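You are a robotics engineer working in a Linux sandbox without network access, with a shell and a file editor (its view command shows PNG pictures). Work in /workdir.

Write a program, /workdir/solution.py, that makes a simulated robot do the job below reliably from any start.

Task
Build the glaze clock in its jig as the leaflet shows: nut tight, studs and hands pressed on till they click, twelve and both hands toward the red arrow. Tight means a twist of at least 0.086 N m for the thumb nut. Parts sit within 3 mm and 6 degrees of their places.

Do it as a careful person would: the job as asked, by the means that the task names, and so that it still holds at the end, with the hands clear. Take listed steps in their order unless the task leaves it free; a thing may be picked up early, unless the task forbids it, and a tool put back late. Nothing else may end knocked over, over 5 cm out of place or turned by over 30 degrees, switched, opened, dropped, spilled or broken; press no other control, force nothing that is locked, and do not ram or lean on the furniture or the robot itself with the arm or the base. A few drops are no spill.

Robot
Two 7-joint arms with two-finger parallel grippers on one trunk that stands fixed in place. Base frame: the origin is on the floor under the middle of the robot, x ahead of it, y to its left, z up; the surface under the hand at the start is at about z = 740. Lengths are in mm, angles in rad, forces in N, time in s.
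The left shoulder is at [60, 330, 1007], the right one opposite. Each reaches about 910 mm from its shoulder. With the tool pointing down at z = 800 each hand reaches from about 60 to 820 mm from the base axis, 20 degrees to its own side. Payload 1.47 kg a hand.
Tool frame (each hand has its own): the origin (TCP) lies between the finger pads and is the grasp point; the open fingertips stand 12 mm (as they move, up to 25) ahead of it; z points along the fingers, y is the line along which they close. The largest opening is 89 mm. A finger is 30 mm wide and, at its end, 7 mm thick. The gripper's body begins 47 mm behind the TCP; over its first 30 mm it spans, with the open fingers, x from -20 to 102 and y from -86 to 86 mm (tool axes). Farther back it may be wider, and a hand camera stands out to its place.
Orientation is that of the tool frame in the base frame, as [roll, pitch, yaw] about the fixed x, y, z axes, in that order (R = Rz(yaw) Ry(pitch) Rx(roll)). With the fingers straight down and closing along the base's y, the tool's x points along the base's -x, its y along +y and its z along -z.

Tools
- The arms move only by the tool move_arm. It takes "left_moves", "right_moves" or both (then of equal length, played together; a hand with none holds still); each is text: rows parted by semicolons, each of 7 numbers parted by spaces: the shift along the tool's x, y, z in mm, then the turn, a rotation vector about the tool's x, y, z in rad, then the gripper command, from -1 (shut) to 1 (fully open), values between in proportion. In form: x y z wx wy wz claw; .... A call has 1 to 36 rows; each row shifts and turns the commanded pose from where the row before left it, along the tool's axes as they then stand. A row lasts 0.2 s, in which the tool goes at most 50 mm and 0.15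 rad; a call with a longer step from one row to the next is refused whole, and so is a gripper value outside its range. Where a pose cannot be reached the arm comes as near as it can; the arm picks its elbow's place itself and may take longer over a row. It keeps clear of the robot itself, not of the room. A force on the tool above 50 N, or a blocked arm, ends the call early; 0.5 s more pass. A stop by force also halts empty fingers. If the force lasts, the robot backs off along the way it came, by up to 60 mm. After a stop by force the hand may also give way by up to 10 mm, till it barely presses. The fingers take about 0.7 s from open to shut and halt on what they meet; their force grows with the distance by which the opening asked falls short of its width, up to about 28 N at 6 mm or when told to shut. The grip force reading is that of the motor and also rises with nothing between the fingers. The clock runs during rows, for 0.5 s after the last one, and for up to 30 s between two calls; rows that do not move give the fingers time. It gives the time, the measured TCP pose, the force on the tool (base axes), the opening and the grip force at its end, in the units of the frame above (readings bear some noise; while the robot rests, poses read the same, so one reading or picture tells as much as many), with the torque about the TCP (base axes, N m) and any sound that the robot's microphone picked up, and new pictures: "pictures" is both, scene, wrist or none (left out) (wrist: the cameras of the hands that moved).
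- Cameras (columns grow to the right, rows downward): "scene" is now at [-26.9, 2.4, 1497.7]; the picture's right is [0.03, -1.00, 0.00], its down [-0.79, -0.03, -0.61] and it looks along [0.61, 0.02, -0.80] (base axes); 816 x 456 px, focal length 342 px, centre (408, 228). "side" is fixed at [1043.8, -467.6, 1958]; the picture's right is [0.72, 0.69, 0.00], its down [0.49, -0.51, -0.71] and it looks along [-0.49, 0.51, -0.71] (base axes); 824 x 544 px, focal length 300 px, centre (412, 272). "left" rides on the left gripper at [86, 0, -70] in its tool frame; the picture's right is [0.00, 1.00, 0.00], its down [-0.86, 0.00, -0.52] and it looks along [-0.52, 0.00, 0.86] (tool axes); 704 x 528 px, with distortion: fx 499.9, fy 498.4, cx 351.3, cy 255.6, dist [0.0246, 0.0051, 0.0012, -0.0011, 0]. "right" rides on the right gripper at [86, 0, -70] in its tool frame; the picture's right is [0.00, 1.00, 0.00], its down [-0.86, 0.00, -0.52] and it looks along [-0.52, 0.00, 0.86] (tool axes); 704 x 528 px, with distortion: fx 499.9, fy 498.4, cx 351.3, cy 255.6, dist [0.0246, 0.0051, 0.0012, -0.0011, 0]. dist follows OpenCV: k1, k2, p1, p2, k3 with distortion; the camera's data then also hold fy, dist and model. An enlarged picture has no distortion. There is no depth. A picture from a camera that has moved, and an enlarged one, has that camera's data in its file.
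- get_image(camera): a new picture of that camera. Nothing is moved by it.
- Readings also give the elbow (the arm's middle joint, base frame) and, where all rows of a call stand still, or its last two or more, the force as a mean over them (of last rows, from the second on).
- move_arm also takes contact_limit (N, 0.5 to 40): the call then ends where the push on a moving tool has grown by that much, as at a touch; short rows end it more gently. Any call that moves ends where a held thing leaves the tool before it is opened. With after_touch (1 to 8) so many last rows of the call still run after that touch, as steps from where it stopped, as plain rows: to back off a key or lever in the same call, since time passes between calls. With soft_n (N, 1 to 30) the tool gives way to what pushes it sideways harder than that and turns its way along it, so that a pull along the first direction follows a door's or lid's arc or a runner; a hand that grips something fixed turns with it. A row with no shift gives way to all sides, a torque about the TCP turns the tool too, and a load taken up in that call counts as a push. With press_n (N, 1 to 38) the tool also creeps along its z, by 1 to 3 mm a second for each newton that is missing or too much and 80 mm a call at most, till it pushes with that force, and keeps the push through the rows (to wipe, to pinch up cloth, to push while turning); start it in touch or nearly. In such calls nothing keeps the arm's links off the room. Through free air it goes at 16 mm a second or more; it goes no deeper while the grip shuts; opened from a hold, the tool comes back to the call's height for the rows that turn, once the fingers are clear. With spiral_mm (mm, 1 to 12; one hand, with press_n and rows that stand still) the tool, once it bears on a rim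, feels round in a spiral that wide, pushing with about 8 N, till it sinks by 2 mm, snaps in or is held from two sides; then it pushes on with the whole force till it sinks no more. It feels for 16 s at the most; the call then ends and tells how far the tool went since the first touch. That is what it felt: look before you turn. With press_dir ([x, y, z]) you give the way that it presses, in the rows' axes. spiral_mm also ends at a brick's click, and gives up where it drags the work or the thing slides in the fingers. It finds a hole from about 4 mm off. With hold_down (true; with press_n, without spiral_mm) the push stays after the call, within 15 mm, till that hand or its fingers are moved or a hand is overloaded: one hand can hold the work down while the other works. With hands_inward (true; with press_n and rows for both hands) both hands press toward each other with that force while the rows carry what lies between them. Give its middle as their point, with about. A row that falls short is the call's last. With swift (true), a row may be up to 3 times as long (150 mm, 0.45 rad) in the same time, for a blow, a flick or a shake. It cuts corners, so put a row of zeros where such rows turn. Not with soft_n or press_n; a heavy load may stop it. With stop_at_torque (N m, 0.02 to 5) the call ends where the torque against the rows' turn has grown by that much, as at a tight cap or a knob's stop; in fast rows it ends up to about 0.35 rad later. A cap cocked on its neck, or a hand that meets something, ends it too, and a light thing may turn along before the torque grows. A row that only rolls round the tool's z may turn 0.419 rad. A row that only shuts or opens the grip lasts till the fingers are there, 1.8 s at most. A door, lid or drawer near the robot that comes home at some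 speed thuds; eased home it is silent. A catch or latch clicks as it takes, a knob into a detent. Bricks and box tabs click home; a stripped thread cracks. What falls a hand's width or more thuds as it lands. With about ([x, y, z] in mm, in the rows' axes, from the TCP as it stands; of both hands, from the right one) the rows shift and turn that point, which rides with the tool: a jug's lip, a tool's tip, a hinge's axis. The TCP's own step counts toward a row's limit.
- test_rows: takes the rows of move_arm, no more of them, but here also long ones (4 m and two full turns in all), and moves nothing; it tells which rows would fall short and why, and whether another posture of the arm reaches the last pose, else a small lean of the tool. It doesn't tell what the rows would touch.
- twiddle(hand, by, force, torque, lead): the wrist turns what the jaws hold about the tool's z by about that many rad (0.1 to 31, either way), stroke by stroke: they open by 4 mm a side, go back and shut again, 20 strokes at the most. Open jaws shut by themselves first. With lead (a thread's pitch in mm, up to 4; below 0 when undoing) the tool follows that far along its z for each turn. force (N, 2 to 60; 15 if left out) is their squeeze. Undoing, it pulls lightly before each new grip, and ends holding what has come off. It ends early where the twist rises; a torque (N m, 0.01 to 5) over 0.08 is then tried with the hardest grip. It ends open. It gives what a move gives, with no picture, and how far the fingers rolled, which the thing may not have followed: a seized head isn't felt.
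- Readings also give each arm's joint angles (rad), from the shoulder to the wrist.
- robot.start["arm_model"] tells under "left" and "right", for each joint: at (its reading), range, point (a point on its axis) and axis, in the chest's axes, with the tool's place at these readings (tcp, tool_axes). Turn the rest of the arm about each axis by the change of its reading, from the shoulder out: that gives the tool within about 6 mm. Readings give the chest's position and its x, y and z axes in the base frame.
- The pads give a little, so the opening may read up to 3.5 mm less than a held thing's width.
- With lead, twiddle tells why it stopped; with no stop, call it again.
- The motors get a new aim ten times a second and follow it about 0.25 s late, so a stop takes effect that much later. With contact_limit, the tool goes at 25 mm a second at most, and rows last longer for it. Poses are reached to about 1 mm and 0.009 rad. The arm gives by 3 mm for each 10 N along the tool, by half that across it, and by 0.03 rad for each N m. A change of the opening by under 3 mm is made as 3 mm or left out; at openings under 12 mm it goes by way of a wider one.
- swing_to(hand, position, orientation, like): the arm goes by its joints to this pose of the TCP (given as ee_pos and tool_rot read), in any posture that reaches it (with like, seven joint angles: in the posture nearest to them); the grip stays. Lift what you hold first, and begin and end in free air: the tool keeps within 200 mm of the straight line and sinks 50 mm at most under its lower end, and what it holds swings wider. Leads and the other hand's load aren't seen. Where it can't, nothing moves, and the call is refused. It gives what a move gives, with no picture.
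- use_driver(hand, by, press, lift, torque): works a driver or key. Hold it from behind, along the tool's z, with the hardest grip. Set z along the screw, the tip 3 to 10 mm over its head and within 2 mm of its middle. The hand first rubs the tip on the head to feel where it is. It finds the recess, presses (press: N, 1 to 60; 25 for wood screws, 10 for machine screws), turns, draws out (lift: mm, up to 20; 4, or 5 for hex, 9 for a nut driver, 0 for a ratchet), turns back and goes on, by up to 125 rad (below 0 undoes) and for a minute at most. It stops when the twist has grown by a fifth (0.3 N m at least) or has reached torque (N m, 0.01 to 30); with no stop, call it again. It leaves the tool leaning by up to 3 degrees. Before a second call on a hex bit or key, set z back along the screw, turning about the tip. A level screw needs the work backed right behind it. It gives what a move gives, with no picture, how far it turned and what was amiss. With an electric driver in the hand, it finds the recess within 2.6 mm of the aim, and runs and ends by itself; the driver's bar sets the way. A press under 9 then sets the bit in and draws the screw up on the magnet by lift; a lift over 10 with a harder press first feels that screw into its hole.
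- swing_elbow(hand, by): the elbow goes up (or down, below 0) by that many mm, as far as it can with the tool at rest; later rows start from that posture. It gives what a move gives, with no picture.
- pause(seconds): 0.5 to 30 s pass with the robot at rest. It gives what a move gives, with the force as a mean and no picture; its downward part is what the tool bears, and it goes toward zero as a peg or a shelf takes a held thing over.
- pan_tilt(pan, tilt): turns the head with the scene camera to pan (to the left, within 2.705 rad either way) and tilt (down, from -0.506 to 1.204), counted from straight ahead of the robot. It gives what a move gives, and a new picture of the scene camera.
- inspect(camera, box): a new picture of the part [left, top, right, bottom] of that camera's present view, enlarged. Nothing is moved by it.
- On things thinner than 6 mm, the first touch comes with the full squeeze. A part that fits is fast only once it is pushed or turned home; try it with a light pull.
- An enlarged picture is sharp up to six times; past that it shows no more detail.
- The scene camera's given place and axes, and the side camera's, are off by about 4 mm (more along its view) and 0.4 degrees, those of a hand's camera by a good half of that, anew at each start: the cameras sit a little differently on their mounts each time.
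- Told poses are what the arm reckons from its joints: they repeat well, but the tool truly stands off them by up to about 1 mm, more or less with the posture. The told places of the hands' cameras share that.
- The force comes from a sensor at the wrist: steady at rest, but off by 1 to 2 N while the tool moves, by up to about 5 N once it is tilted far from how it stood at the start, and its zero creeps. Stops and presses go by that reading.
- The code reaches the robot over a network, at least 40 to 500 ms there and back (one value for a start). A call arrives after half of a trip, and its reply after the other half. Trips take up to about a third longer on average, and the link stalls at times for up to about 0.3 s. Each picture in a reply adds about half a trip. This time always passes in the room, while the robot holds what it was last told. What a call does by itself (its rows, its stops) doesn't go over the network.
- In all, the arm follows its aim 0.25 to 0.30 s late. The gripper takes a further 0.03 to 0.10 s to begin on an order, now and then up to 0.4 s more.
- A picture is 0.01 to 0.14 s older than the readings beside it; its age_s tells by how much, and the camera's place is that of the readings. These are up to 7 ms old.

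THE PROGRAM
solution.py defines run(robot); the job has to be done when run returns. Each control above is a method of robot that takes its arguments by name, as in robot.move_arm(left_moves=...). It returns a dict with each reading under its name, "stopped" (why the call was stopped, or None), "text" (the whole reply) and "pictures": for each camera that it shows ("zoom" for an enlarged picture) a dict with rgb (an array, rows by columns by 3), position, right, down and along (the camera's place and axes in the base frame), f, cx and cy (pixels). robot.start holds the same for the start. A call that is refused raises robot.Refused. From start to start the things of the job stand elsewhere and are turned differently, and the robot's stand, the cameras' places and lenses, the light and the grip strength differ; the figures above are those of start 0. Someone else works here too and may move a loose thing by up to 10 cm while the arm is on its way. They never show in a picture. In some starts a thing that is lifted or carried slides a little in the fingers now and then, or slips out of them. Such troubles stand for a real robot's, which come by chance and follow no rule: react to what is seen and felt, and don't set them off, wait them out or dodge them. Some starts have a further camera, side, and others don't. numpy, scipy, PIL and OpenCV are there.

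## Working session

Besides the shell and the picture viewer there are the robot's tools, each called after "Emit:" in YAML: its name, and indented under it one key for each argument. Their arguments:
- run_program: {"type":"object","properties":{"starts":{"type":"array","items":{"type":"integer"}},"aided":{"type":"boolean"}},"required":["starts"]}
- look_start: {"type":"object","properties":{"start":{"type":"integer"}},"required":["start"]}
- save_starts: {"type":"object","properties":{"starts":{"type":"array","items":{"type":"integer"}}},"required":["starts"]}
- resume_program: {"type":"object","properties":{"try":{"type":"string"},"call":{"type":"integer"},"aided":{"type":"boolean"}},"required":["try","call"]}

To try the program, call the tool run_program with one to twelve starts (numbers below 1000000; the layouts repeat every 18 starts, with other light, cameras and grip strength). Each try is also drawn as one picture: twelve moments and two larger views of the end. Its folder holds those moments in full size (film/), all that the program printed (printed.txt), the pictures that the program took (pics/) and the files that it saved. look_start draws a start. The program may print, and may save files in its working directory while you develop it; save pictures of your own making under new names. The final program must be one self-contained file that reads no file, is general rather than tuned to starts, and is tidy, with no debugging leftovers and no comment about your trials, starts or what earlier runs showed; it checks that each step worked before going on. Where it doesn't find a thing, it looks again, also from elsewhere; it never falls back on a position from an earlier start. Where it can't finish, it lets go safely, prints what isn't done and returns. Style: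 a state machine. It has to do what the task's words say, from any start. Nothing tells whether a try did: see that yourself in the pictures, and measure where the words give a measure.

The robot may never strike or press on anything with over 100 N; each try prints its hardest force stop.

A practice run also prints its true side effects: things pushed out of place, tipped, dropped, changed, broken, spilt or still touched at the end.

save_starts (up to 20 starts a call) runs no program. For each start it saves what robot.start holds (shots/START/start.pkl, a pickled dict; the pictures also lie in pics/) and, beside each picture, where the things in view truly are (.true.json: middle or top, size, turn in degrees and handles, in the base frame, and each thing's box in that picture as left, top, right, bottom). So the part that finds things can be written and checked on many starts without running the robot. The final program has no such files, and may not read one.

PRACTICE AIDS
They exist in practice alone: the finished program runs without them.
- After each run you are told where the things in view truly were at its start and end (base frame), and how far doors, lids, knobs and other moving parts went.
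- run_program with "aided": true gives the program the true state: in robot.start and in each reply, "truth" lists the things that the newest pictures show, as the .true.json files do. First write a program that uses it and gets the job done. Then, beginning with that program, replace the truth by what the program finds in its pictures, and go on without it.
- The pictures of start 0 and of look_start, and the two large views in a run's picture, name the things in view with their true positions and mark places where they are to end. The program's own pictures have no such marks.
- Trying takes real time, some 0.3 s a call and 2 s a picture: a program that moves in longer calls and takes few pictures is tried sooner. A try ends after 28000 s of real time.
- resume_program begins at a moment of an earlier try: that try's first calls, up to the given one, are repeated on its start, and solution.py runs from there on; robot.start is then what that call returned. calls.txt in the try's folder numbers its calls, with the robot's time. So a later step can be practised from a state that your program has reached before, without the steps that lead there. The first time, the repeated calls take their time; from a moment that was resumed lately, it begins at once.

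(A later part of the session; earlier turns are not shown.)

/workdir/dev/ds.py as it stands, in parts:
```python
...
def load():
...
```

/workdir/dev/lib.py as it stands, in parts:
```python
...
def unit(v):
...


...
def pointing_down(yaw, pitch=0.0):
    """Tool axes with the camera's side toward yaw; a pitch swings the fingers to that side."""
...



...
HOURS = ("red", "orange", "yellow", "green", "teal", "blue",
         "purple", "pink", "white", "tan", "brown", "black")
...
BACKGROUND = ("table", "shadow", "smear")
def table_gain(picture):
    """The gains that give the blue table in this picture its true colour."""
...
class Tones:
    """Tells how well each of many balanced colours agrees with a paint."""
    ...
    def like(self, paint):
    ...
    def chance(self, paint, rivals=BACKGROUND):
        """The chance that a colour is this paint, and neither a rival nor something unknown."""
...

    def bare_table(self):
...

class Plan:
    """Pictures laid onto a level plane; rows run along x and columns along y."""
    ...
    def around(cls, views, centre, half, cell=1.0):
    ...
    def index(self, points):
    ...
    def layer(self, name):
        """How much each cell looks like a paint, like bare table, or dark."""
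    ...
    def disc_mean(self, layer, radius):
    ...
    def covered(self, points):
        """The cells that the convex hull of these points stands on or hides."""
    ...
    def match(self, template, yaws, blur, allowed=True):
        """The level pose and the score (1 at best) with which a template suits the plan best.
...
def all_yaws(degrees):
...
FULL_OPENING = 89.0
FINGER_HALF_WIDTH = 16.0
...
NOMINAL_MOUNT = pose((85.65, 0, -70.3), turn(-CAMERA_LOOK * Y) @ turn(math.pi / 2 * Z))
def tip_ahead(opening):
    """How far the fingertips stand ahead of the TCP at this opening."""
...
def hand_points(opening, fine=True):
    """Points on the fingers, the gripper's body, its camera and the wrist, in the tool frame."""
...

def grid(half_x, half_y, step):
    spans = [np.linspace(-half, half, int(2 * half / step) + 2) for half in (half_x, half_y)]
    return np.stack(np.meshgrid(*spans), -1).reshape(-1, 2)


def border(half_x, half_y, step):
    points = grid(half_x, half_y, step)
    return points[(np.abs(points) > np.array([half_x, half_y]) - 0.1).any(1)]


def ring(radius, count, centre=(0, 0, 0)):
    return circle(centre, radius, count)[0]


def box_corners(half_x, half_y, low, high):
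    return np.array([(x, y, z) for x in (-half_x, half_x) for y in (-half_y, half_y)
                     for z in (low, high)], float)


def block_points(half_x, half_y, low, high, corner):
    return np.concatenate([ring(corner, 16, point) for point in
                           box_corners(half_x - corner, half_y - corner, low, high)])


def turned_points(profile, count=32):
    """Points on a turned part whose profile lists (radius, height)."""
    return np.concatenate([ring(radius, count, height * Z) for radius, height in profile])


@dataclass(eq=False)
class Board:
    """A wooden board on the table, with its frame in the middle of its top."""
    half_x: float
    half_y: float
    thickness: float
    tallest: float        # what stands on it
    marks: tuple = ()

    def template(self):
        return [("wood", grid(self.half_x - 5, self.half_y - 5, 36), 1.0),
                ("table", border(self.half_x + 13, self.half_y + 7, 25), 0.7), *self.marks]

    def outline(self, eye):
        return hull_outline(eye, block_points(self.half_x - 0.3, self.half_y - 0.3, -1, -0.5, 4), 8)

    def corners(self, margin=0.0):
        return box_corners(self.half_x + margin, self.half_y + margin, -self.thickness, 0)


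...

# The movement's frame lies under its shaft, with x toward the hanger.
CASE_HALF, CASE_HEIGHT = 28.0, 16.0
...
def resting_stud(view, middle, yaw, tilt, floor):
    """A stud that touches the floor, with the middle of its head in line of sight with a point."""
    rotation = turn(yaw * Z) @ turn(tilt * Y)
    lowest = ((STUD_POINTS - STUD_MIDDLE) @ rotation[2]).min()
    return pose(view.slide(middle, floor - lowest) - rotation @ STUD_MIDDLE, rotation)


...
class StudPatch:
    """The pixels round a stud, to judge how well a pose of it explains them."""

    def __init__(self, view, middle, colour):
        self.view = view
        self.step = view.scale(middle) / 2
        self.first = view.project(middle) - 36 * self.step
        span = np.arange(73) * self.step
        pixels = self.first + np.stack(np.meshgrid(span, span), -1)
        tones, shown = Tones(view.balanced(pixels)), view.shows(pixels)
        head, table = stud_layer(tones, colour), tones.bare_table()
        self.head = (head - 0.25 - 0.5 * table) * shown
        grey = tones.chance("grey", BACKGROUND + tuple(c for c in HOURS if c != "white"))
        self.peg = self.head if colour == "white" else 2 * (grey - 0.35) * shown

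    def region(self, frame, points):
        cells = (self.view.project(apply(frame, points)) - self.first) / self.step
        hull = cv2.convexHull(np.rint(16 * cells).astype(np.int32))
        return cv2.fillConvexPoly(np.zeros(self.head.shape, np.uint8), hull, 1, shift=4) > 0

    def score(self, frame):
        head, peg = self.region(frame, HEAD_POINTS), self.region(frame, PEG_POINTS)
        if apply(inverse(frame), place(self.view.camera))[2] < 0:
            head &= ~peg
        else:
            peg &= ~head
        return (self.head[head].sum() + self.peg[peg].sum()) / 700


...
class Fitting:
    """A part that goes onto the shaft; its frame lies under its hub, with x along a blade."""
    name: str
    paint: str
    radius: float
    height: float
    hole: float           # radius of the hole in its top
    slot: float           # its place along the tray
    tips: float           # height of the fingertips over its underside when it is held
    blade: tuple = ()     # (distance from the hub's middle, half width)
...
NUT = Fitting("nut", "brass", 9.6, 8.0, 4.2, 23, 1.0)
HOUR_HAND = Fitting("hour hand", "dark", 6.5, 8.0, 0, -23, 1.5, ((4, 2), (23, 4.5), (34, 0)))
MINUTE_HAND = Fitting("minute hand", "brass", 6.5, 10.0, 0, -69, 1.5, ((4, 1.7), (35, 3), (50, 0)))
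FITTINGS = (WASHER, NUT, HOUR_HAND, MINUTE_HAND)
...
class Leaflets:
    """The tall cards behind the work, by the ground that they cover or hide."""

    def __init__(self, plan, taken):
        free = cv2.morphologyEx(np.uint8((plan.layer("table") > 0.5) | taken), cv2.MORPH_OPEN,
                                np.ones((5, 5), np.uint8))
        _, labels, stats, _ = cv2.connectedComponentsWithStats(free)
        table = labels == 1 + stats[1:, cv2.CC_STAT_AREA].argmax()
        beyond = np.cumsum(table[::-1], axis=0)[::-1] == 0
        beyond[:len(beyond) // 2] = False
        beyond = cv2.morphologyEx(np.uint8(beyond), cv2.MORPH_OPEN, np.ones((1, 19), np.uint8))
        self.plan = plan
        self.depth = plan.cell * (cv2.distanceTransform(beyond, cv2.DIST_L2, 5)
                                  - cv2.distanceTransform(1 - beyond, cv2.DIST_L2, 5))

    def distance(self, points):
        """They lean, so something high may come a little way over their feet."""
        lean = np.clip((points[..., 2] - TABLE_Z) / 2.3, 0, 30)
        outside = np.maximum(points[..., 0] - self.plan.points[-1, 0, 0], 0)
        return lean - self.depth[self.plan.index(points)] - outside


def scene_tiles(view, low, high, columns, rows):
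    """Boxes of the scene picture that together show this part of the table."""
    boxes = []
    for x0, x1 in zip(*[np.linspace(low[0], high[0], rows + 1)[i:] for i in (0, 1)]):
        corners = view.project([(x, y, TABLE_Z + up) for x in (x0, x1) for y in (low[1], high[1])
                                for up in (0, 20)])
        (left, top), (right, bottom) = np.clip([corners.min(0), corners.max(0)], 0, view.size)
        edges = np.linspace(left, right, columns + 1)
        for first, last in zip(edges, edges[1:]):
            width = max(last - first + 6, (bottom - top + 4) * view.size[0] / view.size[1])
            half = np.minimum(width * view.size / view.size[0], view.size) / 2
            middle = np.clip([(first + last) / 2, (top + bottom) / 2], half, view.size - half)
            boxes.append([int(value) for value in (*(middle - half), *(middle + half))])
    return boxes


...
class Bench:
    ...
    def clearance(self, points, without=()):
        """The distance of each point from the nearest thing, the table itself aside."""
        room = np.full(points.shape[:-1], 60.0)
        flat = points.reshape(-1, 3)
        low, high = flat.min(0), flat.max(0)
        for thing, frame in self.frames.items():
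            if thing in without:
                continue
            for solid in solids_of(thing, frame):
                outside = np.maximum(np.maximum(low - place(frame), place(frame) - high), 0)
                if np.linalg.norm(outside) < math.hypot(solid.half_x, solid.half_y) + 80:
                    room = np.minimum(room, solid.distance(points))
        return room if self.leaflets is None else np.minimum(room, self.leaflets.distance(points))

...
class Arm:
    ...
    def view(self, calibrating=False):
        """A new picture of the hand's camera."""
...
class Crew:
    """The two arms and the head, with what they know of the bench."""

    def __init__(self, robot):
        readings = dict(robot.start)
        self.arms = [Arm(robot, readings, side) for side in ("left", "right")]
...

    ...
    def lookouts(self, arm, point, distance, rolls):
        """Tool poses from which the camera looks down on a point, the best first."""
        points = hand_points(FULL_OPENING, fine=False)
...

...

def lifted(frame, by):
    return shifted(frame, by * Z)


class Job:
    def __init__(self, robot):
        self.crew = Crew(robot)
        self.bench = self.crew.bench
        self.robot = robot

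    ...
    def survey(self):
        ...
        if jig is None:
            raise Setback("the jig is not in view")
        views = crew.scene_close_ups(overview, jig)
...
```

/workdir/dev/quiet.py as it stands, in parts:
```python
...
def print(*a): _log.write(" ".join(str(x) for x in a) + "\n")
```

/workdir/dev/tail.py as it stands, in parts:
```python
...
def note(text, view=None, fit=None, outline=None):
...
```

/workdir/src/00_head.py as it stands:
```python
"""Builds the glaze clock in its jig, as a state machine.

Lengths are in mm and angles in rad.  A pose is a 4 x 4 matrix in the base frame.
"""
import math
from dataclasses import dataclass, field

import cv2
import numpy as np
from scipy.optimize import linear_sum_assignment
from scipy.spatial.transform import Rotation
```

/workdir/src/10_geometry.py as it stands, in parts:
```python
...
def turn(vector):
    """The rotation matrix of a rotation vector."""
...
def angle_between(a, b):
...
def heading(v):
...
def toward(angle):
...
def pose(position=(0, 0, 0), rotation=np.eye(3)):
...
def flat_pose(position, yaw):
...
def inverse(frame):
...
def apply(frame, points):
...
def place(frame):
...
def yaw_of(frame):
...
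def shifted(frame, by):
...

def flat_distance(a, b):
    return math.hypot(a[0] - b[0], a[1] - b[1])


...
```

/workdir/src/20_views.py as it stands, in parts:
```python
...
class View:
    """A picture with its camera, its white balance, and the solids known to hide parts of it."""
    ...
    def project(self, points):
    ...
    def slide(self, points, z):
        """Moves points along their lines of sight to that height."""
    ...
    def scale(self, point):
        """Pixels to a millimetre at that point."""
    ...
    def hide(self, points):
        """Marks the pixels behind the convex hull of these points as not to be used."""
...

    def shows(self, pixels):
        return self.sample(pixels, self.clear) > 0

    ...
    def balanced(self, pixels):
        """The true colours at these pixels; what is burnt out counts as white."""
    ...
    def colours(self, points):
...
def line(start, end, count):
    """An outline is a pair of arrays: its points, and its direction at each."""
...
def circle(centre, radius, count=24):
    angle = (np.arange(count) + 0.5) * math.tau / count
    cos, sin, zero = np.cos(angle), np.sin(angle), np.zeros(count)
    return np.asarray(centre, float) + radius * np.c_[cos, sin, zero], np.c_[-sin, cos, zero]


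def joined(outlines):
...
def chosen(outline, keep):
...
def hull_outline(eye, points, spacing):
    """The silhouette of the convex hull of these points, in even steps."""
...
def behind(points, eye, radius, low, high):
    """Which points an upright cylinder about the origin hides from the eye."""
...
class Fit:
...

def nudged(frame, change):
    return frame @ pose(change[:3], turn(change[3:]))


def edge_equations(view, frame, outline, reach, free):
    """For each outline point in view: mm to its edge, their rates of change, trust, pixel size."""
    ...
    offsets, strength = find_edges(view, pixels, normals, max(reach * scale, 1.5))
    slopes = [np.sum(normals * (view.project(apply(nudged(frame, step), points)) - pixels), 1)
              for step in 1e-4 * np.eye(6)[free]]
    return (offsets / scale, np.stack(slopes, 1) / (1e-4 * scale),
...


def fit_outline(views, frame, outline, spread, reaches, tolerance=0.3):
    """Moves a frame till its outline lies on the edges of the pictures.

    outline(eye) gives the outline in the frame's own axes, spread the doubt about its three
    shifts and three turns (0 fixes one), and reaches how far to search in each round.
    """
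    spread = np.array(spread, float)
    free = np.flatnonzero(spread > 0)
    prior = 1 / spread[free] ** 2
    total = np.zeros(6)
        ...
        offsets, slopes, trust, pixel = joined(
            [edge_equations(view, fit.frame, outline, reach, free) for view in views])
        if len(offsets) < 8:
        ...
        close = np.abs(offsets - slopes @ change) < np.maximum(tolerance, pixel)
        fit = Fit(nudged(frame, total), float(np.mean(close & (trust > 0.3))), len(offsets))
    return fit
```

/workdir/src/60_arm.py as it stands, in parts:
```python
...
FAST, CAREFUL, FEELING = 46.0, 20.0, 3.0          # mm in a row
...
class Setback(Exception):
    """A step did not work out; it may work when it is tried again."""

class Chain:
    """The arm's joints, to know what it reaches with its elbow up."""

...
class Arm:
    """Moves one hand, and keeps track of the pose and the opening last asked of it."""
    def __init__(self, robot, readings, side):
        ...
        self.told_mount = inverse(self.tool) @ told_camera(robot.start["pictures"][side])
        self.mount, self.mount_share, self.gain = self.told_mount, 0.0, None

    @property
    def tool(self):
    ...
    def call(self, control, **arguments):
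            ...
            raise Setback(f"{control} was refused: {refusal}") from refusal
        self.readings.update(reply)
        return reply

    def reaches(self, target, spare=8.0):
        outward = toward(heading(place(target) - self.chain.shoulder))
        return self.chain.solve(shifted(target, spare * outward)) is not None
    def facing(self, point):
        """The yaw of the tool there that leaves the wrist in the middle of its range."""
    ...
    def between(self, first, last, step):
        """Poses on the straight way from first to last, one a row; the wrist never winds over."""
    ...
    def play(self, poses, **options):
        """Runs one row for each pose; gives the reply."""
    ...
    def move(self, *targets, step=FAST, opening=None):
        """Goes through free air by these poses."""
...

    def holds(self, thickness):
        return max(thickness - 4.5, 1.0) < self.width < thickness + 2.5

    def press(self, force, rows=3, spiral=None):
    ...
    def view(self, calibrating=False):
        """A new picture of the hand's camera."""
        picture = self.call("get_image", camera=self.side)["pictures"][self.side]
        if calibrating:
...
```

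```bash
cd /workdir && cp -r src /tmp/src_v1 && python - <<'EOF'
import json,glob
for s in range(18):
    t=json.load(open(glob.glob(f'shots/{s}/pics/*scene.true.json')[0]))
    t=t if isinstance(t,list) else t.get('things',t)
    print(s,[ (round(x['middle'][0]),round(x['middle'][1]),round(x['middle'][2])) for x in t if 'stud' in x['name'] and x['middle'][2]>749.4])
EOF
python - <<'EOF'
import re
p='/workdir/src/20_views.py'
s=open(p).read()
s=s.replace('''def nudged(frame, change):
    return frame @ pose(change[:3], turn(change[3:]))


def edge_equations(view, frame, outline, reach, free):''','''def nudged(frame, change, axes):
    return pose(place(frame) + axes @ change[:3], turn(axes @ change[3:]) @ frame[:3, :3])


def edge_equations(view, frame, outline, reach, free, axes):''')
s=s.replace('''    slopes = [np.sum(normals * (view.project(apply(nudged(frame, step), points)) - pixels), 1)
              for step in 1e-4 * np.eye(6)[free]]''','''    slopes = [np.sum(normals * (view.project(apply(nudged(frame, step, axes), points)) - pixels), 1)
              for step in 1e-4 * np.eye(6)[free]]''')
s=s.replace('''def fit_outline(views, frame, outline, spread, reaches, tolerance=0.3):''','''def fit_outline(views, frame, outline, spread, reaches, tolerance=0.3, axes=None):''')
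s=s.replace('''    outline(eye) gives the outline in the frame's own axes, spread the doubt about its three
    shifts and three turns (0 fixes one), and reaches how far to search in each round.
    """
    spread = np.array(spread, float)''','''    outline(eye) gives the outline in the frame's own axes, spread the doubt about its three
    shifts and three turns along these or other axes (0 fixes one), and reaches how far to
    search in each round.
    """
    axes = frame[:3, :3] if axes is None else axes
    spread = np.array(spread, float)''')
s=s.replace("edge_equations(view, fit.frame, outline, reach, free) for","edge_equations(view, fit.frame, outline, reach, free, axes) for")
s=s.replace("fit = Fit(nudged(frame, total), float(np.mean(close & (trust > 0.3))), len(offsets))","fit = Fit(nudged(frame, total, axes), float(np.mean(close & (trust > 0.3))), len(offsets))")
open(p,'w').write(s)
p='/workdir/src/10_geometry.py'
s=open(p).read()
s=s.replace('''def flat_distance(a, b):''','''def lifted(frame, by):
    return shifted(frame, by * Z)


def upright(frame):
    return flat_pose(place(frame), yaw_of(frame))


def flat_distance(a, b):''')
s=s.rstrip('\n')+'''


def grid(half_x, half_y, step):
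    spans = [np.linspace(-half, half, int(2 * half / step) + 2) for half in (half_x, half_y)]
    return np.stack(np.meshgrid(*spans), -1).reshape(-1, 2)


def border(half_x, half_y, step):
    points = grid(half_x, half_y, step)
    return points[(np.abs(points) > np.array([half_x, half_y]) - 0.1).any(1)]


def at_height(points, z):
    points = np.asarray(points, float)[..., :2]
    return np.concatenate([points, np.full_like(points[..., :1], z)], -1)


def ring(radius, count, centre=(0, 0, 0)):
    angle = (np.arange(count) + 0.5) * math.tau / count
    return np.asarray(centre, float) + radius * np.c_[np.cos(angle), np.sin(angle), 0 * angle]


def turned_points(profile, count=32):
    """Points on a turned part whose profile lists (radius, height)."""
    return np.concatenate([ring(radius, count, height * Z) for radius, height in profile])


@dataclass
class Solid:
    """A prism with rounded corners along the z of its frame; a cylinder is one, too."""
    frame: np.ndarray
    half_x: float
    half_y: float
    corner: float
    low: float
    high: float

    def distance(self, points):
        local = apply(inverse(self.frame), points)
        x = np.abs(local[..., 0]) - self.half_x + self.corner
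        y = np.abs(local[..., 1]) - self.half_y + self.corner
        across = (np.hypot(np.maximum(x, 0), np.maximum(y, 0))
                  + np.minimum(np.maximum(x, y), 0) - self.corner)
        along = np.maximum(local[..., 2] - self.high, self.low - local[..., 2])
        return (np.hypot(np.maximum(across, 0), np.maximum(along, 0))
                + np.minimum(np.maximum(across, along), 0))

    def hull(self, margin=0.0):
        x, y = self.half_x - self.corner, self.half_y - self.corner
        centres = {(i * x, j * y, z) for i in (-1, 1) for j in (-1, 1) for z in (self.low, self.high)}
        return apply(self.frame, np.concatenate([ring(self.corner + margin, 16, centre)
                                                 for centre in sorted(centres)]))


def cylinder(frame, radius, low, high):
    return Solid(frame, radius, radius, radius, low, high)


'''
open(p,'w').write(s)
p='/workdir/src/20_views.py'
s=open(p).read()
s=s.replace('''    angle = (np.arange(count) + 0.5) * math.tau / count
    cos, sin, zero = np.cos(angle), np.sin(angle), np.zeros(count)
    return np.asarray(centre, float) + radius * np.c_[cos, sin, zero], np.c_[-sin, cos, zero]
''','''    return ring(radius, count, centre), np.cross(Z, ring(1, count))
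''')
open(p,'w').write(s)
p='/workdir/src/00_head.py'
s=open(p).read()
s=s.replace("from dataclasses import dataclass, field\n","from collections import Counter\nfrom dataclasses import dataclass\nfrom enum import Enum, auto\n")
open(p,'w').write(s)
EOF
cat > src/40_parts.py <<'EOF'
# --------------------------------------------------------------------------
# The things of the job: their shapes, and how to find them in pictures
# --------------------------------------------------------------------------

TABLE_Z = 740.0
HERE = np.eye(4)


@dataclass(eq=False)
class Board:
    """A wooden board on the table, with its frame in the middle of its top."""
    name: str
    half_x: float
    half_y: float
    thickness: float
    marks: tuple = ()         # more of its template
    standing: tuple = ()      # (x, y, half width, height) of what stands on it

    def template(self):
        return [("wood", grid(self.half_x - 5, self.half_y - 5, 36), 1.0),
                ("table", border(self.half_x + 13, self.half_y + 7, 25), 0.7), *self.marks]

    def outline(self, eye):
        top = Solid(HERE, self.half_x - 0.3, self.half_y - 0.3, 4, -1, -0.5)
        return hull_outline(eye, top.hull(), 8)

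    def solids(self, frame):
        return [Solid(frame, self.half_x, self.half_y, 4, -self.thickness, 0)] + [
            Solid(frame @ pose((x, y, 0)), half, half, 6, 0, height)
            for x, y, half, height in self.standing]

    def find(self, plan, yaws, allowed=True):
        frame, score = plan.match(self.template(), yaws, 4, allowed)
        frame = pose(plan.views[0].slide(place(frame), TABLE_Z + self.thickness), frame[:3, :3])
        fit = fit_outline(plan.views, frame, self.outline, [8, 8, 0, 0, 0, .12], [10, 6, 3, 2], 1.0)
        return fit.frame if score > 0.6 else None


POST_X, POST_YS, POST_HEIGHT = -20, (69, 23, -23, -69), 8.0
JIG = Board("jig", 110, 75, 12, (("red", [(93, -5), (93, 5), (97, 0)], 0.4),),
            ((0, 0, 38, 15), *[(x, y, 7, 16) for x in (-50, 50) for y in (-50, 50)]))
RACK = Board("rack", 40, 120, 12)
TRAY = Board("tray", 40, 94, 10, (("dark", [(-5, -23), (5, -23), (-5, -69), (10, -69)], 0.2),),
             tuple((POST_X, y, 6, POST_HEIGHT + 4) for y in POST_YS))
BOARDS = (JIG, RACK, TRAY)

CASE_HALF, CASE_HEIGHT = 28.0, 16.0
BUSH_RADIUS, BUSH_TOP = 4.0, 33.0
PIPE_RADIUS, PIPE_TOP = 2.65, 42.0
PIN_RADIUS, PIN_TOP = 1.5, 50.0


class Movement:
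    """Its frame lies under its shaft, with x toward the hanger."""
    name = "movement"
    template = [("case", grid(23, 23, 12), 1.0), ("case", border(36, 36, 12), -0.8)]
    case = Solid(HERE, CASE_HALF, CASE_HALF, 6, 0.5, CASE_HEIGHT - 0.5).hull()
    stages = ((BUSH_RADIUS, CASE_HEIGHT, BUSH_TOP - 1), (PIPE_RADIUS, BUSH_TOP + 1, PIPE_TOP - 1),
              (PIN_RADIUS, PIPE_TOP + 1, PIN_TOP - 1))
    lettering = np.array([(x, y, CASE_HEIGHT) for x in (-19.5, -18, -16.5) for y in range(-18, 19)])

    def outline(self, eye):
        """The case, and the straight sides of the bush, the pipe and the pin."""
        shaft = joined([hull_outline(eye, turned_points([(radius, low), (radius, high)]), 0.8)
                        for radius, low, high in self.stages])
        return joined([hull_outline(eye, self.case, 3), chosen(shaft, np.abs(shaft[1][:, 2]) > 0.9)])

    def solids(self, frame):
        return [Solid(frame, CASE_HALF, CASE_HALF, 6, 0, CASE_HEIGHT),
                Solid(frame @ pose(37 * X), 9, 10, 0, 0, CASE_HEIGHT),
                cylinder(frame, BUSH_RADIUS, 0, PIN_TOP)]

    def spot(self, views, low, high, floor, allowed):
        plan = Plan(views, low, high, floor + CASE_HEIGHT - 3, 2.0)
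        top, score = plan.match(self.template, all_yaws(6)[:15], 2.0, allowed(plan))
        return pose(at_height(place(top), floor), top[:3, :3]) if score > 0.5 else None

    def measure(self, view, frame):
        """The lettering on the case lies opposite the hanger."""
        def brightness(frame):
            shade = view.colours(apply(frame, self.lettering)).min(1).reshape(3, -1).max(0)
            return np.sort(shade)[:-10].mean()

        fit = fit_outline([view], frame, self.outline, [4, 4, 0, 0, 0, .1], [5, 3, 2, 1, 0.6])
        turns = [fit.frame @ flat_pose((0, 0, 0), yaw) for yaw in all_yaws(90)]
        return max(turns, key=brightness) if fit.share > 0.55 else None


DIAL_THICKNESS = 6.4
RIM_INSIDE, RIM_OUTSIDE, RIM_TOP = 78.0, 86.0, 13.6
HOLE_CIRCLE, RING_RADIUS = 61.0, 12.5
HOLES = np.array([HOLE_CIRCLE * toward(-hour * math.tau / 12) for hour in range(12)])


class Face:
    """Its frame lies in the middle of its dial, with x toward the twelve."""
    name = "face"
    template = [(colour, ring(9, 4, hole), 1.0) for colour, hole in zip(HOURS, HOLES)]
    rings = joined([circle(hole, RING_RADIUS, 20) for hole in HOLES])

    def outline(self, eye):
        """The coloured rings, as far as the rim does not hide them."""
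        at_rim = self.rings[0] + (eye - self.rings[0]) * RIM_TOP / max(eye[2], RIM_TOP + 1)
        return chosen(self.rings, np.hypot(at_rim[:, 0], at_rim[:, 1]) < RIM_INSIDE - 1.5)

    def solids(self, frame):
        return [cylinder(frame, RIM_OUTSIDE, -DIAL_THICKNESS, RIM_TOP)]

    def spot(self, views, low, high, floor, allowed):
        plan = Plan(views, low, high, floor + DIAL_THICKNESS, 2.5)
        frame, score = plan.match(self.template, all_yaws(5), 2.5, allowed(plan))
        return frame if score > 0.35 else None

    def measure(self, view, frame):
        fit = fit_outline([view], frame, self.outline, [4, 4, 1, 0, 0, .08], [4, 2, 0.8, 0.5])
        return fit.frame if fit.share > 0.5 else None


MOVEMENT, FACE = Movement(), Face()

STUD_RADIUS, STUD_TOP = 8.0, 15.0
PEG_RADIUS, PEG_LENGTH = 3.4, 5.6
HEAD_POINTS = turned_points([(8, 0), (7.8, 10.5), (7.4, 12), (6.2, 13.6), (4.4, 14.5), (2, 15)])
PEG_POINTS = turned_points([(2.3, -PEG_LENGTH), (PEG_RADIUS, -3.8), (PEG_RADIUS, 0)], 16)
STUD_POINTS = np.concatenate([HEAD_POINTS, PEG_POINTS])
STUD_MIDDLE = 6.8 * Z
LYING = math.radians(91.5)


def head_outline(eye):
    return hull_outline(eye, HEAD_POINTS, 1.0)


def resting_stud(view, middle, yaw, tilt, floor):
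    """A stud that touches the floor, with the middle of its head in line of sight with a point."""
    rotation = turn(yaw * Z) @ turn(tilt * Y)
    lowest = ((STUD_POINTS - STUD_MIDDLE) @ rotation[2]).min()
    return pose(view.slide(middle, floor - lowest) - rotation @ STUD_MIDDLE, rotation)


def stud_layer(tones, colour):
    own = 3 * tones.like(colour)
    rivals = sum(tones.like(paint) for paint in HOURS + BACKGROUND if paint != colour)
    return own / (own + rivals + 0.02)


class StudPatch:
    """The pixels round a stud, to judge how well a pose of it explains them."""

    def __init__(self, view, middle, colour):
        self.view = view
        self.step = view.scale(middle) / 2
        self.first = view.project(middle) - 36 * self.step
        span = np.arange(73) * self.step
        pixels = self.first + np.stack(np.meshgrid(span, span), -1)
        tones, shown = Tones(view.balanced(pixels)), view.shows(pixels)
        head, table = stud_layer(tones, colour), tones.bare_table()
        self.head = (head - 0.25 - 0.5 * table) * shown
        grey = tones.chance("grey", BACKGROUND + tuple(c for c in HOURS if c != "white"))
        self.peg = self.head if colour == "white" else 2 * (grey - 0.35) * shown

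    def region(self, frame, points):
        cells = (self.view.project(apply(frame, points)) - self.first) / self.step
        hull = cv2.convexHull(np.rint(16 * cells).astype(np.int32))
        return cv2.fillConvexPoly(np.zeros(self.head.shape, np.uint8), hull, 1, shift=4) > 0

    def score(self, frame):
        head, peg = self.region(frame, HEAD_POINTS), self.region(frame, PEG_POINTS)
        if apply(inverse(frame), place(self.view.camera))[2] < 0:
            head &= ~peg
        else:
            peg &= ~head
        return (self.head[head].sum() + self.peg[peg].sum()) / 700


class Stud:
    """Its frame lies in its shoulder, with z from the peg to the dome."""

    def __init__(self, hour):
        self.colour, self.hole = HOURS[hour], HOLES[hour]
        self.name = self.colour + " stud"

    def outline(self, eye):
        head, peg = head_outline(eye), hull_outline(eye, PEG_POINTS, 0.7)
        peg = chosen(peg, (peg[0][:, 2] < -0.4) & ~behind(peg[0], eye, STUD_RADIUS + 0.4, 0, 12))
        hidden = behind(head[0], eye, PEG_RADIUS + 0.7, -PEG_LENGTH, 0.4)
        return joined([chosen(head, ~hidden), peg])

    def solids(self, frame):
        return [cylinder(frame, STUD_RADIUS, 0, STUD_TOP - 1),
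                cylinder(frame, PEG_RADIUS, -PEG_LENGTH, 0)]

    def fit(self, view, middle, floor):
        """Its pose where it rests about there, and a score for that; lying is the likeliest."""
        patch = StudPatch(view, middle, self.colour)
        results = []
        for tilt, step, tries in ((LYING, 15, 4), (0.8, 30, 1), (2.0, 20, 2), (2.6, 30, 2),
                                  (3.1, 360, 1)):
            lying = tilt == LYING
            spread = [0, 2, 2, .3, 0, 0] if lying else [2, 2, 2, .3, .2, 0]
            guesses = [resting_stud(view, middle, yaw, tilt, floor) for yaw in all_yaws(step)]
            for frame in sorted(guesses, key=patch.score, reverse=True)[:tries]:
                for reaches in ([2.5, 2, 1.5], [1.2, 0.8, 0.5]):
                    fit = fit_outline([view], frame, self.outline, spread, reaches)
                    axis = fit.frame[:3, 2]
                    frame = resting_stud(view, apply(fit.frame, STUD_MIDDLE), heading(axis),
                                         LYING if lying else angle_between(axis, Z), floor)
                results.append((frame, patch.score(frame) + 0.6 * fit.share + 0.07 * lying))
        return max(results, key=lambda result: result[1])


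STUDS = tuple(Stud(hour) for hour in range(12))


def spot_studs(plan, studs, allowed, possible):
    """Gives each of these studs the spot that suits its colour best, and no spot to two.

    allowed marks the cells that may show a stud, possible(stud) those where its middle may lie.
    """
    scores = [plan.spots(stud_layer(plan.tones, stud.colour) * plan.seen * allowed, 7, 11, 15)
              * possible(stud) for stud in studs]
    peaks = [peak for score in scores for peak in plan.peaks(score, 4, 14)]
    spots = []
    for point, _ in sorted(peaks, key=lambda peak: -peak[1]):
        if all(flat_distance(point, spot) > 11 for spot in spots):
            spots.append(point)
    near = np.ones((5, 5), np.uint8)
    merit = np.array([cv2.dilate(score, near)[plan.index(spots)] for score in scores])
    rows, columns = linear_sum_assignment(-np.log(np.maximum(merit, 0) + 0.05))
    return [(studs[row], spots[column], merit[row, column]) for row, column in zip(rows, columns)]


BLADE_HEIGHT = 2.5


@dataclass(eq=False)
class Fitting:
    """A part that goes onto the shaft; its frame lies under its hub, with x along a blade."""
    name: str
    paint: str
    radius: float
    height: float
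    hole: float           # radius of the hole in its top
    tips: float           # height of the fingertips over its underside when it is held
    seat: float           # height of its place over the dial
    blade: tuple = ()     # (distance from the hub's middle, half width)

    def outline(self, eye):
        hub = hull_outline(eye, turned_points([(self.radius, 0), (self.radius, self.height)]), 1.2)
        if self.hole:
            return joined([hub, circle(self.height * Z, self.hole, 14)])
        if not self.blade:
            return hub
        blade = hull_outline(eye, np.array([(x, side * half, BLADE_HEIGHT) for x, half in self.blade
                                            for side in (-1, 1)]), 1.5)
        return joined([chosen(hub, (hub[0][:, 0] < 0) | (np.abs(hub[0][:, 1]) > 3)),
                       chosen(blade, (blade[0][:, 0] > self.radius + 2)
                              & ~behind(blade[0], eye, self.radius + 1, 0, self.height))])

    def solids(self, frame):
        solids = [cylinder(frame, self.radius, 0, self.height)]
        if self.blade:
            half = self.blade[-1][0] / 2
            solids.append(Solid(frame @ pose(half * X), half, 4, 4, 1, BLADE_HEIGHT + 0.5))
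        return solids

    @property
    def template(self):
        parts = [(self.paint, ring(0.72 * self.radius, 8), 1.0),
                 (self.paint, ring(self.radius + 4, 12), -0.8)]
        if self.blade:
            along = np.linspace(14, self.blade[-1][0] - 8, 5)
            parts += [("dark", [(x, 0) for x in along], 1.0),
                      ("dark", [(x, y) for x in along for y in (-9, 9)], -0.8)]
        return parts

    def spot(self, views, low, high, floor, allowed):
        plan = Plan(views, low, high, floor + self.height / 2, 1.5)
        top, score = plan.match(self.template, all_yaws(6 if self.blade else 360), 1.2, allowed(plan))
        return pose(at_height(place(top), floor), top[:3, :3]) if score > 0.45 else None

    def measure(self, view, frame):
        fit = fit_outline([view], frame, self.outline, [3, 3, 0, 0, 0, .1 if self.blade else 0],
                          [4, 2, 1, 0.5])
        return fit.frame if fit.share > 0.5 else None


WASHER = Fitting("washer", "brass", 12.0, 2.0, 0, -2.2, 0)
NUT = Fitting("nut", "brass", 9.6, 8.0, 4.2, 1.5, 2)
HOUR_HAND = Fitting("hour hand", "dark", 6.5, 8.0, 0, 1.5, 11, ((4, 2), (23, 4.5), (34, 0)))
MINUTE_HAND = Fitting("minute hand", "brass", 6.5, 10.0, 0, 1.5, 20, ((4, 1.7), (35, 3), (50, 0)))
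FITTINGS = (WASHER, NUT, HOUR_HAND, MINUTE_HAND)

LEAFLET_ORDER = (MOVEMENT, FACE, WASHER, NUT, *STUDS, HOUR_HAND, MINUTE_HAND)


EOF
```

```text
Traceback (most recent call last):
  File "<stdin>", line 5, in <module>
KeyError: 'middle'
```

```bash
cd /workdir && python - <<'EOF'
import json,glob
for s in range(18):
    t=json.load(open(glob.glob(f'shots/{s}/pics/*scene.true.json')[0]))
    t=t if isinstance(t,list) else t.get('things',t)
    if s==0: print(t[-1])
    k=[k for k in t[-1] if isinstance(t[-1][k],list) and len(t[-1][k])==3][0]
    print(s,[ [round(v) for v in x[k]] for x in t if 'stud' in x['name'] and x[k][2]>749.4])
EOF
grep -n "def grid\|def ring\|class Solid" src/*.py
```

```text
{'name': 'hour stud', 'centre': [524.0, -107.0, 748.0], 'size': [16.0, 16.0, 20.0], 'yaw': 59.0, 'tilt': 92, 'foot_top_z': [737.0, 759.0], 'box': [452, 232, 459, 239]}
0 []
1 [[623, 193, 751]]
2 [[583, 50, 750]]
3 []
4 [[664, -87, 750]]
5 []
6 []
7 [[592, -35, 750]]
8 [[624, -140, 750]]
9 []
10 [[651, 137, 750]]
11 [[493, -34, 750], [435, -36, 750]]
12 [[560, -109, 750]]
13 [[684, 104, 750], [387, -41, 750]]
14 [[638, -222, 751]]
15 []
16 [[591, -84, 750], [662, -130, 750]]
17 [[446, -295, 750]]
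src/10_geometry.py:91:def grid(half_x, half_y, step):
src/10_geometry.py:106:def ring(radius, count, centre=(0, 0, 0)):
src/10_geometry.py:117:class Solid:
src/50_bench.py:10:class Solid:
```

```bash
cd /workdir && cat > src/50_bench.py <<'EOF'
# --------------------------------------------------------------------------
# What lies where on the bench
# --------------------------------------------------------------------------

WORK_LOW, WORK_HIGH = np.array([-245.0, -545.0]), np.array([230.0, 545.0])   # from the jig


class Leaflets:
    """The tall cards behind the work, by the ground that they cover or hide."""

    def __init__(self, plan, taken):
        free = cv2.morphologyEx(np.uint8((plan.layer("table") > 0.5) | taken), cv2.MORPH_OPEN,
                                np.ones((5, 5), np.uint8))
        _, labels, stats, _ = cv2.connectedComponentsWithStats(free)
        table = labels == 1 + stats[1:, cv2.CC_STAT_AREA].argmax()
        beyond = np.cumsum(table[::-1], axis=0)[::-1] == 0
        beyond[:len(beyond) // 2] = False
        beyond = cv2.morphologyEx(np.uint8(beyond), cv2.MORPH_OPEN, np.ones((1, 19), np.uint8))
        self.plan = plan
        self.depth = plan.cell * (cv2.distanceTransform(beyond, cv2.DIST_L2, 5)
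                                  - cv2.distanceTransform(1 - beyond, cv2.DIST_L2, 5))

    def distance(self, points):
        """They lean, so something high may come a little way over their feet."""
        lean = np.clip((points[..., 2] - TABLE_Z) / 2.3, 0, 30)
        outside = np.maximum(points[..., 0] - self.plan.points[-1, 0, 0], 0)
        return lean - self.depth[self.plan.index(points)] - outside


class Bench:
    """The last known frame of every thing that no hand holds, and the room that they leave."""

    def __init__(self):
        self.frames = {}
        self.fitted = []
        self.leaflets = None

    def __getitem__(self, thing):
        return self.frames[thing]

    def __setitem__(self, thing, frame):
        self.frames[thing] = frame

    def solids(self, without=()):
        return [solid for thing, frame in self.frames.items() if thing not in without
                for solid in thing.solids(frame)]

    def loose_studs(self):
        return [stud for stud in STUDS if stud not in self.fitted]

    def area(self):
        return self[JIG][:2, 3] + WORK_LOW, self[JIG][:2, 3] + WORK_HIGH

    def clearance(self, points, without=()):
        """The distance of each point from the nearest thing, the table itself aside."""
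        room = np.full(points.shape[:-1], 60.0)
        flat = points.reshape(-1, 3)
        low, high = flat.min(0), flat.max(0)
        for solid in self.solids(without):
            outside = np.maximum(np.maximum(low - place(solid.frame), place(solid.frame) - high), 0)
            if np.linalg.norm(outside) < math.hypot(solid.half_x, solid.half_y) + 80:
                room = np.minimum(room, solid.distance(points))
        return room if self.leaflets is None else np.minimum(room, self.leaflets.distance(points))

    def cover(self, plan, without=(), above=TABLE_Z, margin=1.0):
        """The cells of a plan that things higher than that stand on or hide."""
        taken = np.zeros(plan.seen.shape, bool)
        for solid in self.solids(without):
            hull = solid.hull(margin)
            if hull[:, 2].max() > above + 1:
                taken |= plan.covered(hull)
        return taken

    def floors(self):
        """What a loose part may lie on: the table (None), a board or the dial."""
        return [None] + [thing for thing in (*BOARDS, FACE) if thing in self.frames]

    def floor_height(self, floor):
        return TABLE_Z if floor is None else self[floor][2, 3]

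    def floor_under(self, point):
        under = [floor for floor in self.floors()[1:] if self.floor_height(floor) < point[2] and
                 floor.solids(self[floor])[0].distance(at_height(point, self[floor][2, 3] - 3)) < 0]
        return max(under, key=self.floor_height, default=None)

    def ground(self, plan, floor, part):
        """The cells of a plan where that floor lies open to view, but for loose studs and a part."""
        if floor is None:
            low, high = self.area()
            inside = np.all((plan.points[..., :2] > low) & (plan.points[..., :2] < high), -1)
            inside &= self.leaflets.distance(at_height(plan.points, TABLE_Z)) > -18
        else:
            level = at_height(plan.points, self.floor_height(floor) - 3)
            inside = floor.solids(self[floor])[0].distance(level) < 0
        hidden = self.cover(plan, (part, floor, *self.loose_studs()), self.floor_height(floor))
        return inside & ~hidden

    def spot_studs(self, views, low, high, floor):
        plan = Plan(views, low, high, self.floor_height(floor) + STUD_RADIUS, 1.5)
        possible = plan.disc_mean(plan.seen, 13) > 0.9
        if floor is None:
            possible &= plan.disc_mean(plan.layer("table"), 24) > 0.12
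            possible &= self.leaflets.distance(plan.points) > -3
        return spot_studs(plan, self.loose_studs(), self.ground(plan, floor, None), possible)

    def take_stock(self, views):
        """Notes roughly where the loose parts lie, from far pictures."""
        for fitting, y in zip(FITTINGS, POST_YS):
            self[fitting] = self[TRAY] @ pose((POST_X, y, POST_HEIGHT))
        self.map_leaflets(views)
        for part in (FACE, MOVEMENT):
            frame = part.spot(views, *self.area(), TABLE_Z,
                              lambda plan: self.ground(plan, None, part))
            if frame is not None:
                self[part] = frame
                self.map_leaflets(views)
        for stud, spot, merit in self.spot_studs(views, *self.area(), None):
            note(f"stud {stud.name} {np.round(spot)} {merit:.2f}")
            if merit > 0.3:
                self[stud] = pose(spot - STUD_MIDDLE)

    def map_leaflets(self, views):
        plan = Plan(views, *self.area(), TABLE_Z + 1, 2)
        self.leaflets = Leaflets(plan, self.cover(plan, STUDS))

    def see_studs(self, view, centre, half, floor=None, wanted=None):
        """Measures the loose studs that a near picture shows; tells which they were."""
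        seen = []
        for stud, spot, merit in self.spot_studs([view], centre[:2] - half, centre[:2] + half, floor):
            expected = stud in self.frames and flat_distance(spot, place(self[stud])) < 25
            if merit > (0.35 if expected else 0.45 if stud is wanted else 0.65):
                frame, score = stud.fit(view, spot, self.floor_height(floor))
                note(f"      saw {stud.name} {np.round(place(frame), 1)} axis {np.round(frame[:3, 2], 2)} merit {merit:.2f} score {score:.2f}")
                if score > 0.9:
                    self[stud] = frame
                    seen.append(stud)
        return seen

    def see(self, view, part, centre, half, floor=None):
        """Measures a loose part if a near picture shows it on that floor; tells whether it did."""
        if isinstance(part, Stud):
            return part in self.see_studs(view, centre, half, floor, part)
        frame = part.spot([view], centre[:2] - half, centre[:2] + half, self.floor_height(floor),
                          lambda plan: self.ground(plan, floor, part))
        frame = None if frame is None else part.measure(view, frame)
        if frame is not None:
            self[part] = frame
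        return frame is not None


EOF
python - <<'EOF'
p='/workdir/src/40_parts.py'
s=open(p).read()
s=s.replace("allowed marks the cells that may show a stud, possible(stud) those where its middle may lie.","allowed marks the cells that may show a stud, possible those where its middle may lie.")
s=s.replace("* possible(stud) for stud in studs]","* possible for stud in studs]")
open(p,'w').write(s)

p='/workdir/src/20_views.py'
s=open(p).read()
s=s.replace('''    def shows(self, pixels):''','''    def less(self, solids):
        """A copy of this view in which these solids hide what lies behind them."""
        view = copy.copy(self)
        view.clear = self.clear.copy()
        for solid in solids:
            view.hide(solid.hull(1.0))
        return view

    def shows(self, pixels):''')
open(p,'w').write(s)
p='/workdir/src/00_head.py'
s=open(p).read()
s=s.replace("import math\n","import copy\nimport math\n")
open(p,'w').write(s)

p='/workdir/src/60_arm.py'
s=open(p).read()
s=s.replace('''class Chain:''','''@dataclass
class Load:
    """What a hand holds."""
    part: object
    held: np.ndarray      # its frame in the tool frame
    source: np.ndarray    # the tool's pose when it was taken
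    width: float

    def points(self):
        points = [solid.hull()[::2] for solid in self.part.solids(self.held)]
        if self.part is FACE:
            points.append(apply(self.held, at_height(grid(56, 56, 8), -DIAL_THICKNESS)))
        return np.concatenate(points)


class Chain:''')
s=s.replace('''        self.mount, self.mount_share, self.gain = self.told_mount, 0.0, None
''','''        self.mount, self.mount_share, self.gain = self.told_mount, 0.0, None
        self.load, self.clicks = None, 0
''')
s=s.replace('''        self.readings.update(reply)
        return reply
''','''        self.readings.update(reply)
        heard = [line for line in reply["text"].splitlines() if line.startswith("heard")]
        self.clicks += any("snap" in line or "click" in line for line in heard)
        return reply
''')
s=s.replace('''    def holds(self, thickness):
        return max(thickness - 4.5, 1.0) < self.width < thickness + 2.5
''','''    def holds(self, width):
        return max(width - 4.5, 1.5) < self.width < width + 3

    def back_off(self, way):
        """Leaves the work in one quick row, and finds out where a press has left its aim."""
        self.play([shifted(self.aim, way)])
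        if np.linalg.norm(place(self.aim) - place(self.tool)) > 1.2:
            self.aim = self.tool
''')
open(p,'w').write(s)
EOF
cat > src/70_crew.py <<'EOF'
# --------------------------------------------------------------------------
# Both arms at the bench: getting about, and looking
# --------------------------------------------------------------------------

TRAVEL_HEIGHT = TABLE_Z + 82


def scene_tiles(view, low, high, columns, rows):
    """Boxes of the scene picture that together show this part of the table."""
    boxes = []
    for x0, x1 in zip(*[np.linspace(low[0], high[0], rows + 1)[i:] for i in (0, 1)]):
        corners = view.project([(x, y, TABLE_Z + up) for x in (x0, x1) for y in (low[1], high[1])
                                for up in (0, 20)])
        (left, top), (right, bottom) = np.clip([corners.min(0), corners.max(0)], 0, view.size)
        edges = np.linspace(left, right, columns + 1)
        for first, last in zip(edges, edges[1:]):
            width = max(last - first + 6, (bottom - top + 4) * view.size[0] / view.size[1])
            half = np.minimum(width * view.size / view.size[0], view.size) / 2
            middle = np.clip([(first + last) / 2, (top + bottom) / 2], half, view.size - half)
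            boxes.append([int(value) for value in (*(middle - half), *(middle + half))])
    return boxes


class Crew:
    """The two arms and the head, with what they know of the bench."""

    def __init__(self, robot):
        readings = dict(robot.start)
        self.arms = [Arm(robot, readings, side) for side in ("left", "right")]
        self.bench = Bench()
        self.failed_grips = []

    def other(self, arm):
        return self.arms[1 - self.arms.index(arm)]

    def nearest_first(self, point):
        return sorted(self.arms, key=lambda arm: flat_distance(point, arm.chain.shoulder))

    @staticmethod
    def parking(arm, height=960.0):
        spot = np.array([300.0, arm.sign * 420.0, height])
        return pose(spot, pointing_down(arm.facing(spot)))

    def route(self, arm, target, opening):
        """A low way to a pose on which the hand and its load keep clear of things."""
        points = hand_points(max(arm.width, opening), fine=False)
        if arm.load:
            points = np.concatenate([points, arm.load.points()])
        best = None
        for back, height in product((0, 50, 110), TRAVEL_HEIGHT + np.arange(0, 100, 16)):
            ends = [pose((end[0, 3] - back, end[1, 3], max(end[2, 3], height)), end[:3, :3])
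                    for end in (arm.aim, target)]
            swept = np.array([apply(step, points)
                              for step in [ends[0]] + arm.between(*ends, CAREFUL)])
            room = min(self.bench.clearance(swept).min(), swept[..., 2].min() - TABLE_Z)
            if best is None or room > best[0] + 1:
                best = room, [shifted(ends[0], back * X), *ends, shifted(ends[1], back * X)]
            if room > 10:
                break
        stops = [arm.aim]
        for stop in best[1] + [target]:
            if not np.allclose(stop, stops[-1], atol=1e-3):
                stops.append(stop)
        return stops[1:] or [target]

    def go(self, arm, target, opening=None):
        opening = arm.opening if opening is None else opening
        arm.move(*self.route(arm, target, opening), step=CAREFUL if arm.load else FAST,
                 opening=opening)

    def park(self, arm):
        if flat_distance(place(arm.aim), place(self.parking(arm))) > 20:
            self.go(arm, self.parking(arm))

    def travel(self, arm, target, opening=None):
        """Goes to a pose, once the other arm is out of the way."""
        self.park(self.other(arm))
        self.go(arm, target, opening)

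    def lookouts(self, arm, point, distance):
        """Tool poses from which the camera looks down on a point, the best first."""
        points = hand_points(FULL_OPENING, fine=False)
        ways = product((0.33, 0.15, 0.55, 0.0), (0, 0.6, -0.6, 1.3, -1.3, 2.4, -2.4))
        for pitch, roll in sorted(ways, key=lambda way: 3 * abs(way[0] - 0.33) + abs(way[1])):
            rotation = pointing_down(arm.facing(point) + roll, pitch)
            sight = rotation @ NOMINAL_MOUNT[:3, :3] @ unit([0, -0.1, 1])
            target = pose(point - distance * sight - rotation @ place(NOMINAL_MOUNT), rotation)
            line_of_sight = point - np.arange(30.0, 70.0, 10.0)[:, None] * sight
            if (self.bench.clearance(apply(target, points)).min() > 10 and arm.reaches(target)
                    and self.bench.clearance(line_of_sight, (MOVEMENT,)).min() > 7):
                yield target

    def look(self, point, distance, arms=None, calibrating=False):
        """A picture of that point from the first of these hands that can take one."""
        for further, arm in product((1.0, 1.4), arms or self.nearest_first(point)):
            for target in self.lookouts(arm, point, further * distance):
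                self.travel(arm, target, FULL_OPENING)
                return arm.view(calibrating)
        raise Setback(f"no camera can be brought over {np.round(point)}")

    def scene_view(self, box=None):
        if box is None:
            picture = self.arms[0].call("get_image", camera="scene")["pictures"]["scene"]
        else:
            picture = self.arms[0].call("inspect", camera="scene", box=box)["pictures"]["zoom"]
        view = View(picture, gain=table_gain(picture))
        for arm in self.arms:
            view.hide(apply(arm.tool, hand_points(arm.width, fine=False)))
        return view

    def scene_close_ups(self):
        """Finds the jig, and takes enlarged pictures of the table round it."""
        overview = self.scene_view()
        if overview.gain is None:
            raise Setback("the table is not in view")
        jig = JIG.find(Plan([overview], (200, -700), (1000, 700), TABLE_Z + 12, 5), all_yaws(15))
        if jig is None:
            raise Setback("the jig is not in view")
        self.bench[JIG] = jig
        views = [self.scene_view(box) for box in scene_tiles(overview, *self.bench.area(), 3, 2)]
        gain = np.median([view.gain for view in [overview, *views] if view.gain is not None], 0)
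        for view in views:
            view.gain = gain
        return views

    def measure_board(self, board):
        known = self.bench[board]
        view = self.look(place(known), 130 + 1.4 * max(board.half_x, board.half_y), calibrating=True)
        frame, _ = Plan.around([view], place(known), 160, 2).match(board.template(),
                                                                   [yaw_of(known)], 3)
        fit = fit_outline([view], frame, board.outline, [6, 6, 0, 0, 0, .03], [6, 3, 1.5, 0.8], 0.5)
        note("board", view, fit, board.outline)
        if fit.share < 0.4:
            raise Setback(f"the {board.name} could not be measured")
        self.bench[board] = fit.frame
        return view

    def correct(self, views, told_jig):
        """Moves the scene camera's pictures so that they agree with the measured boards."""
        def outline(eye):
            parts = []
            for board in BOARDS:
                frame = inverse(self.bench[JIG]) @ self.bench[board]
                points, directions = board.outline(apply(inverse(frame), eye))
                parts.append((apply(frame, points), directions @ frame[:3, :3].T))
            return joined(parts)

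        fit = fit_outline(views, told_jig, outline, [6, 6, 6, .007, .007, .007], [6, 4, 2, 1], 0.6)
        for view in views:
            view.camera = self.bench[JIG] @ inverse(fit.frame) @ view.camera

    def measure_face(self, view, loose=()):
        """Where the mounted face is, as this hand's camera has it."""
        hiding = [solid for part in self.bench.fitted if isinstance(part, Stud) or part in FITTINGS
                  for solid in part.solids(self.bench[part])]
        fit = fit_outline([view.less([*hiding, *loose])], self.bench[FACE], FACE.outline,
                          [2, 2, 1, 0, 0, .04], [3, 2, 1, 0.5])
        note(f"      face shift {np.round(place(fit.frame) - place(self.bench[FACE]), 2)} share {fit.share:.2f}/{fit.seen}")
        if fit.share < 0.45:
            raise Setback("the face does not show where it should")
        return fit.frame


EOF
sed -i 's/^from enum import Enum, auto$/from enum import Enum, auto\nfrom itertools import product/' src/00_head.py
cat > src/75_handling.py <<'EOF'
# --------------------------------------------------------------------------
# Taking parts, and setting them down
# --------------------------------------------------------------------------

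PEG_DOWN = np.diag([1.0, -1.0, -1.0])
PEG_SLIDE = 3.6


@dataclass(eq=False)
class Grip:
    """One way of taking a part."""
    cost: float
    arm: Arm
    tool: np.ndarray
    width: float
    gap: float                    # how much wider than the part the fingers come down
    slide: float = 0.0            # they come down that far along the tool's x, and slide back
    goal: np.ndarray = None       # the tool's pose at the part's place

    @property
    def opening(self):
        return self.width + self.gap


def fingers_at(point, yaw, width, pitch=0.0, along=0.0):
    """The tool with its lowest fingertip edge as high as a point, and so far along it over that."""
    rotation = pointing_down(yaw, pitch)
    corner = -FINGER_HALF_WIDTH * abs(math.sin(pitch)) - along * math.sin(pitch)
    return pose(point - rotation @ (along, 0, tip_ahead(width)) - corner * -Z * 1.0 * -1, rotation)
EOF
```

```text
(no output)
```

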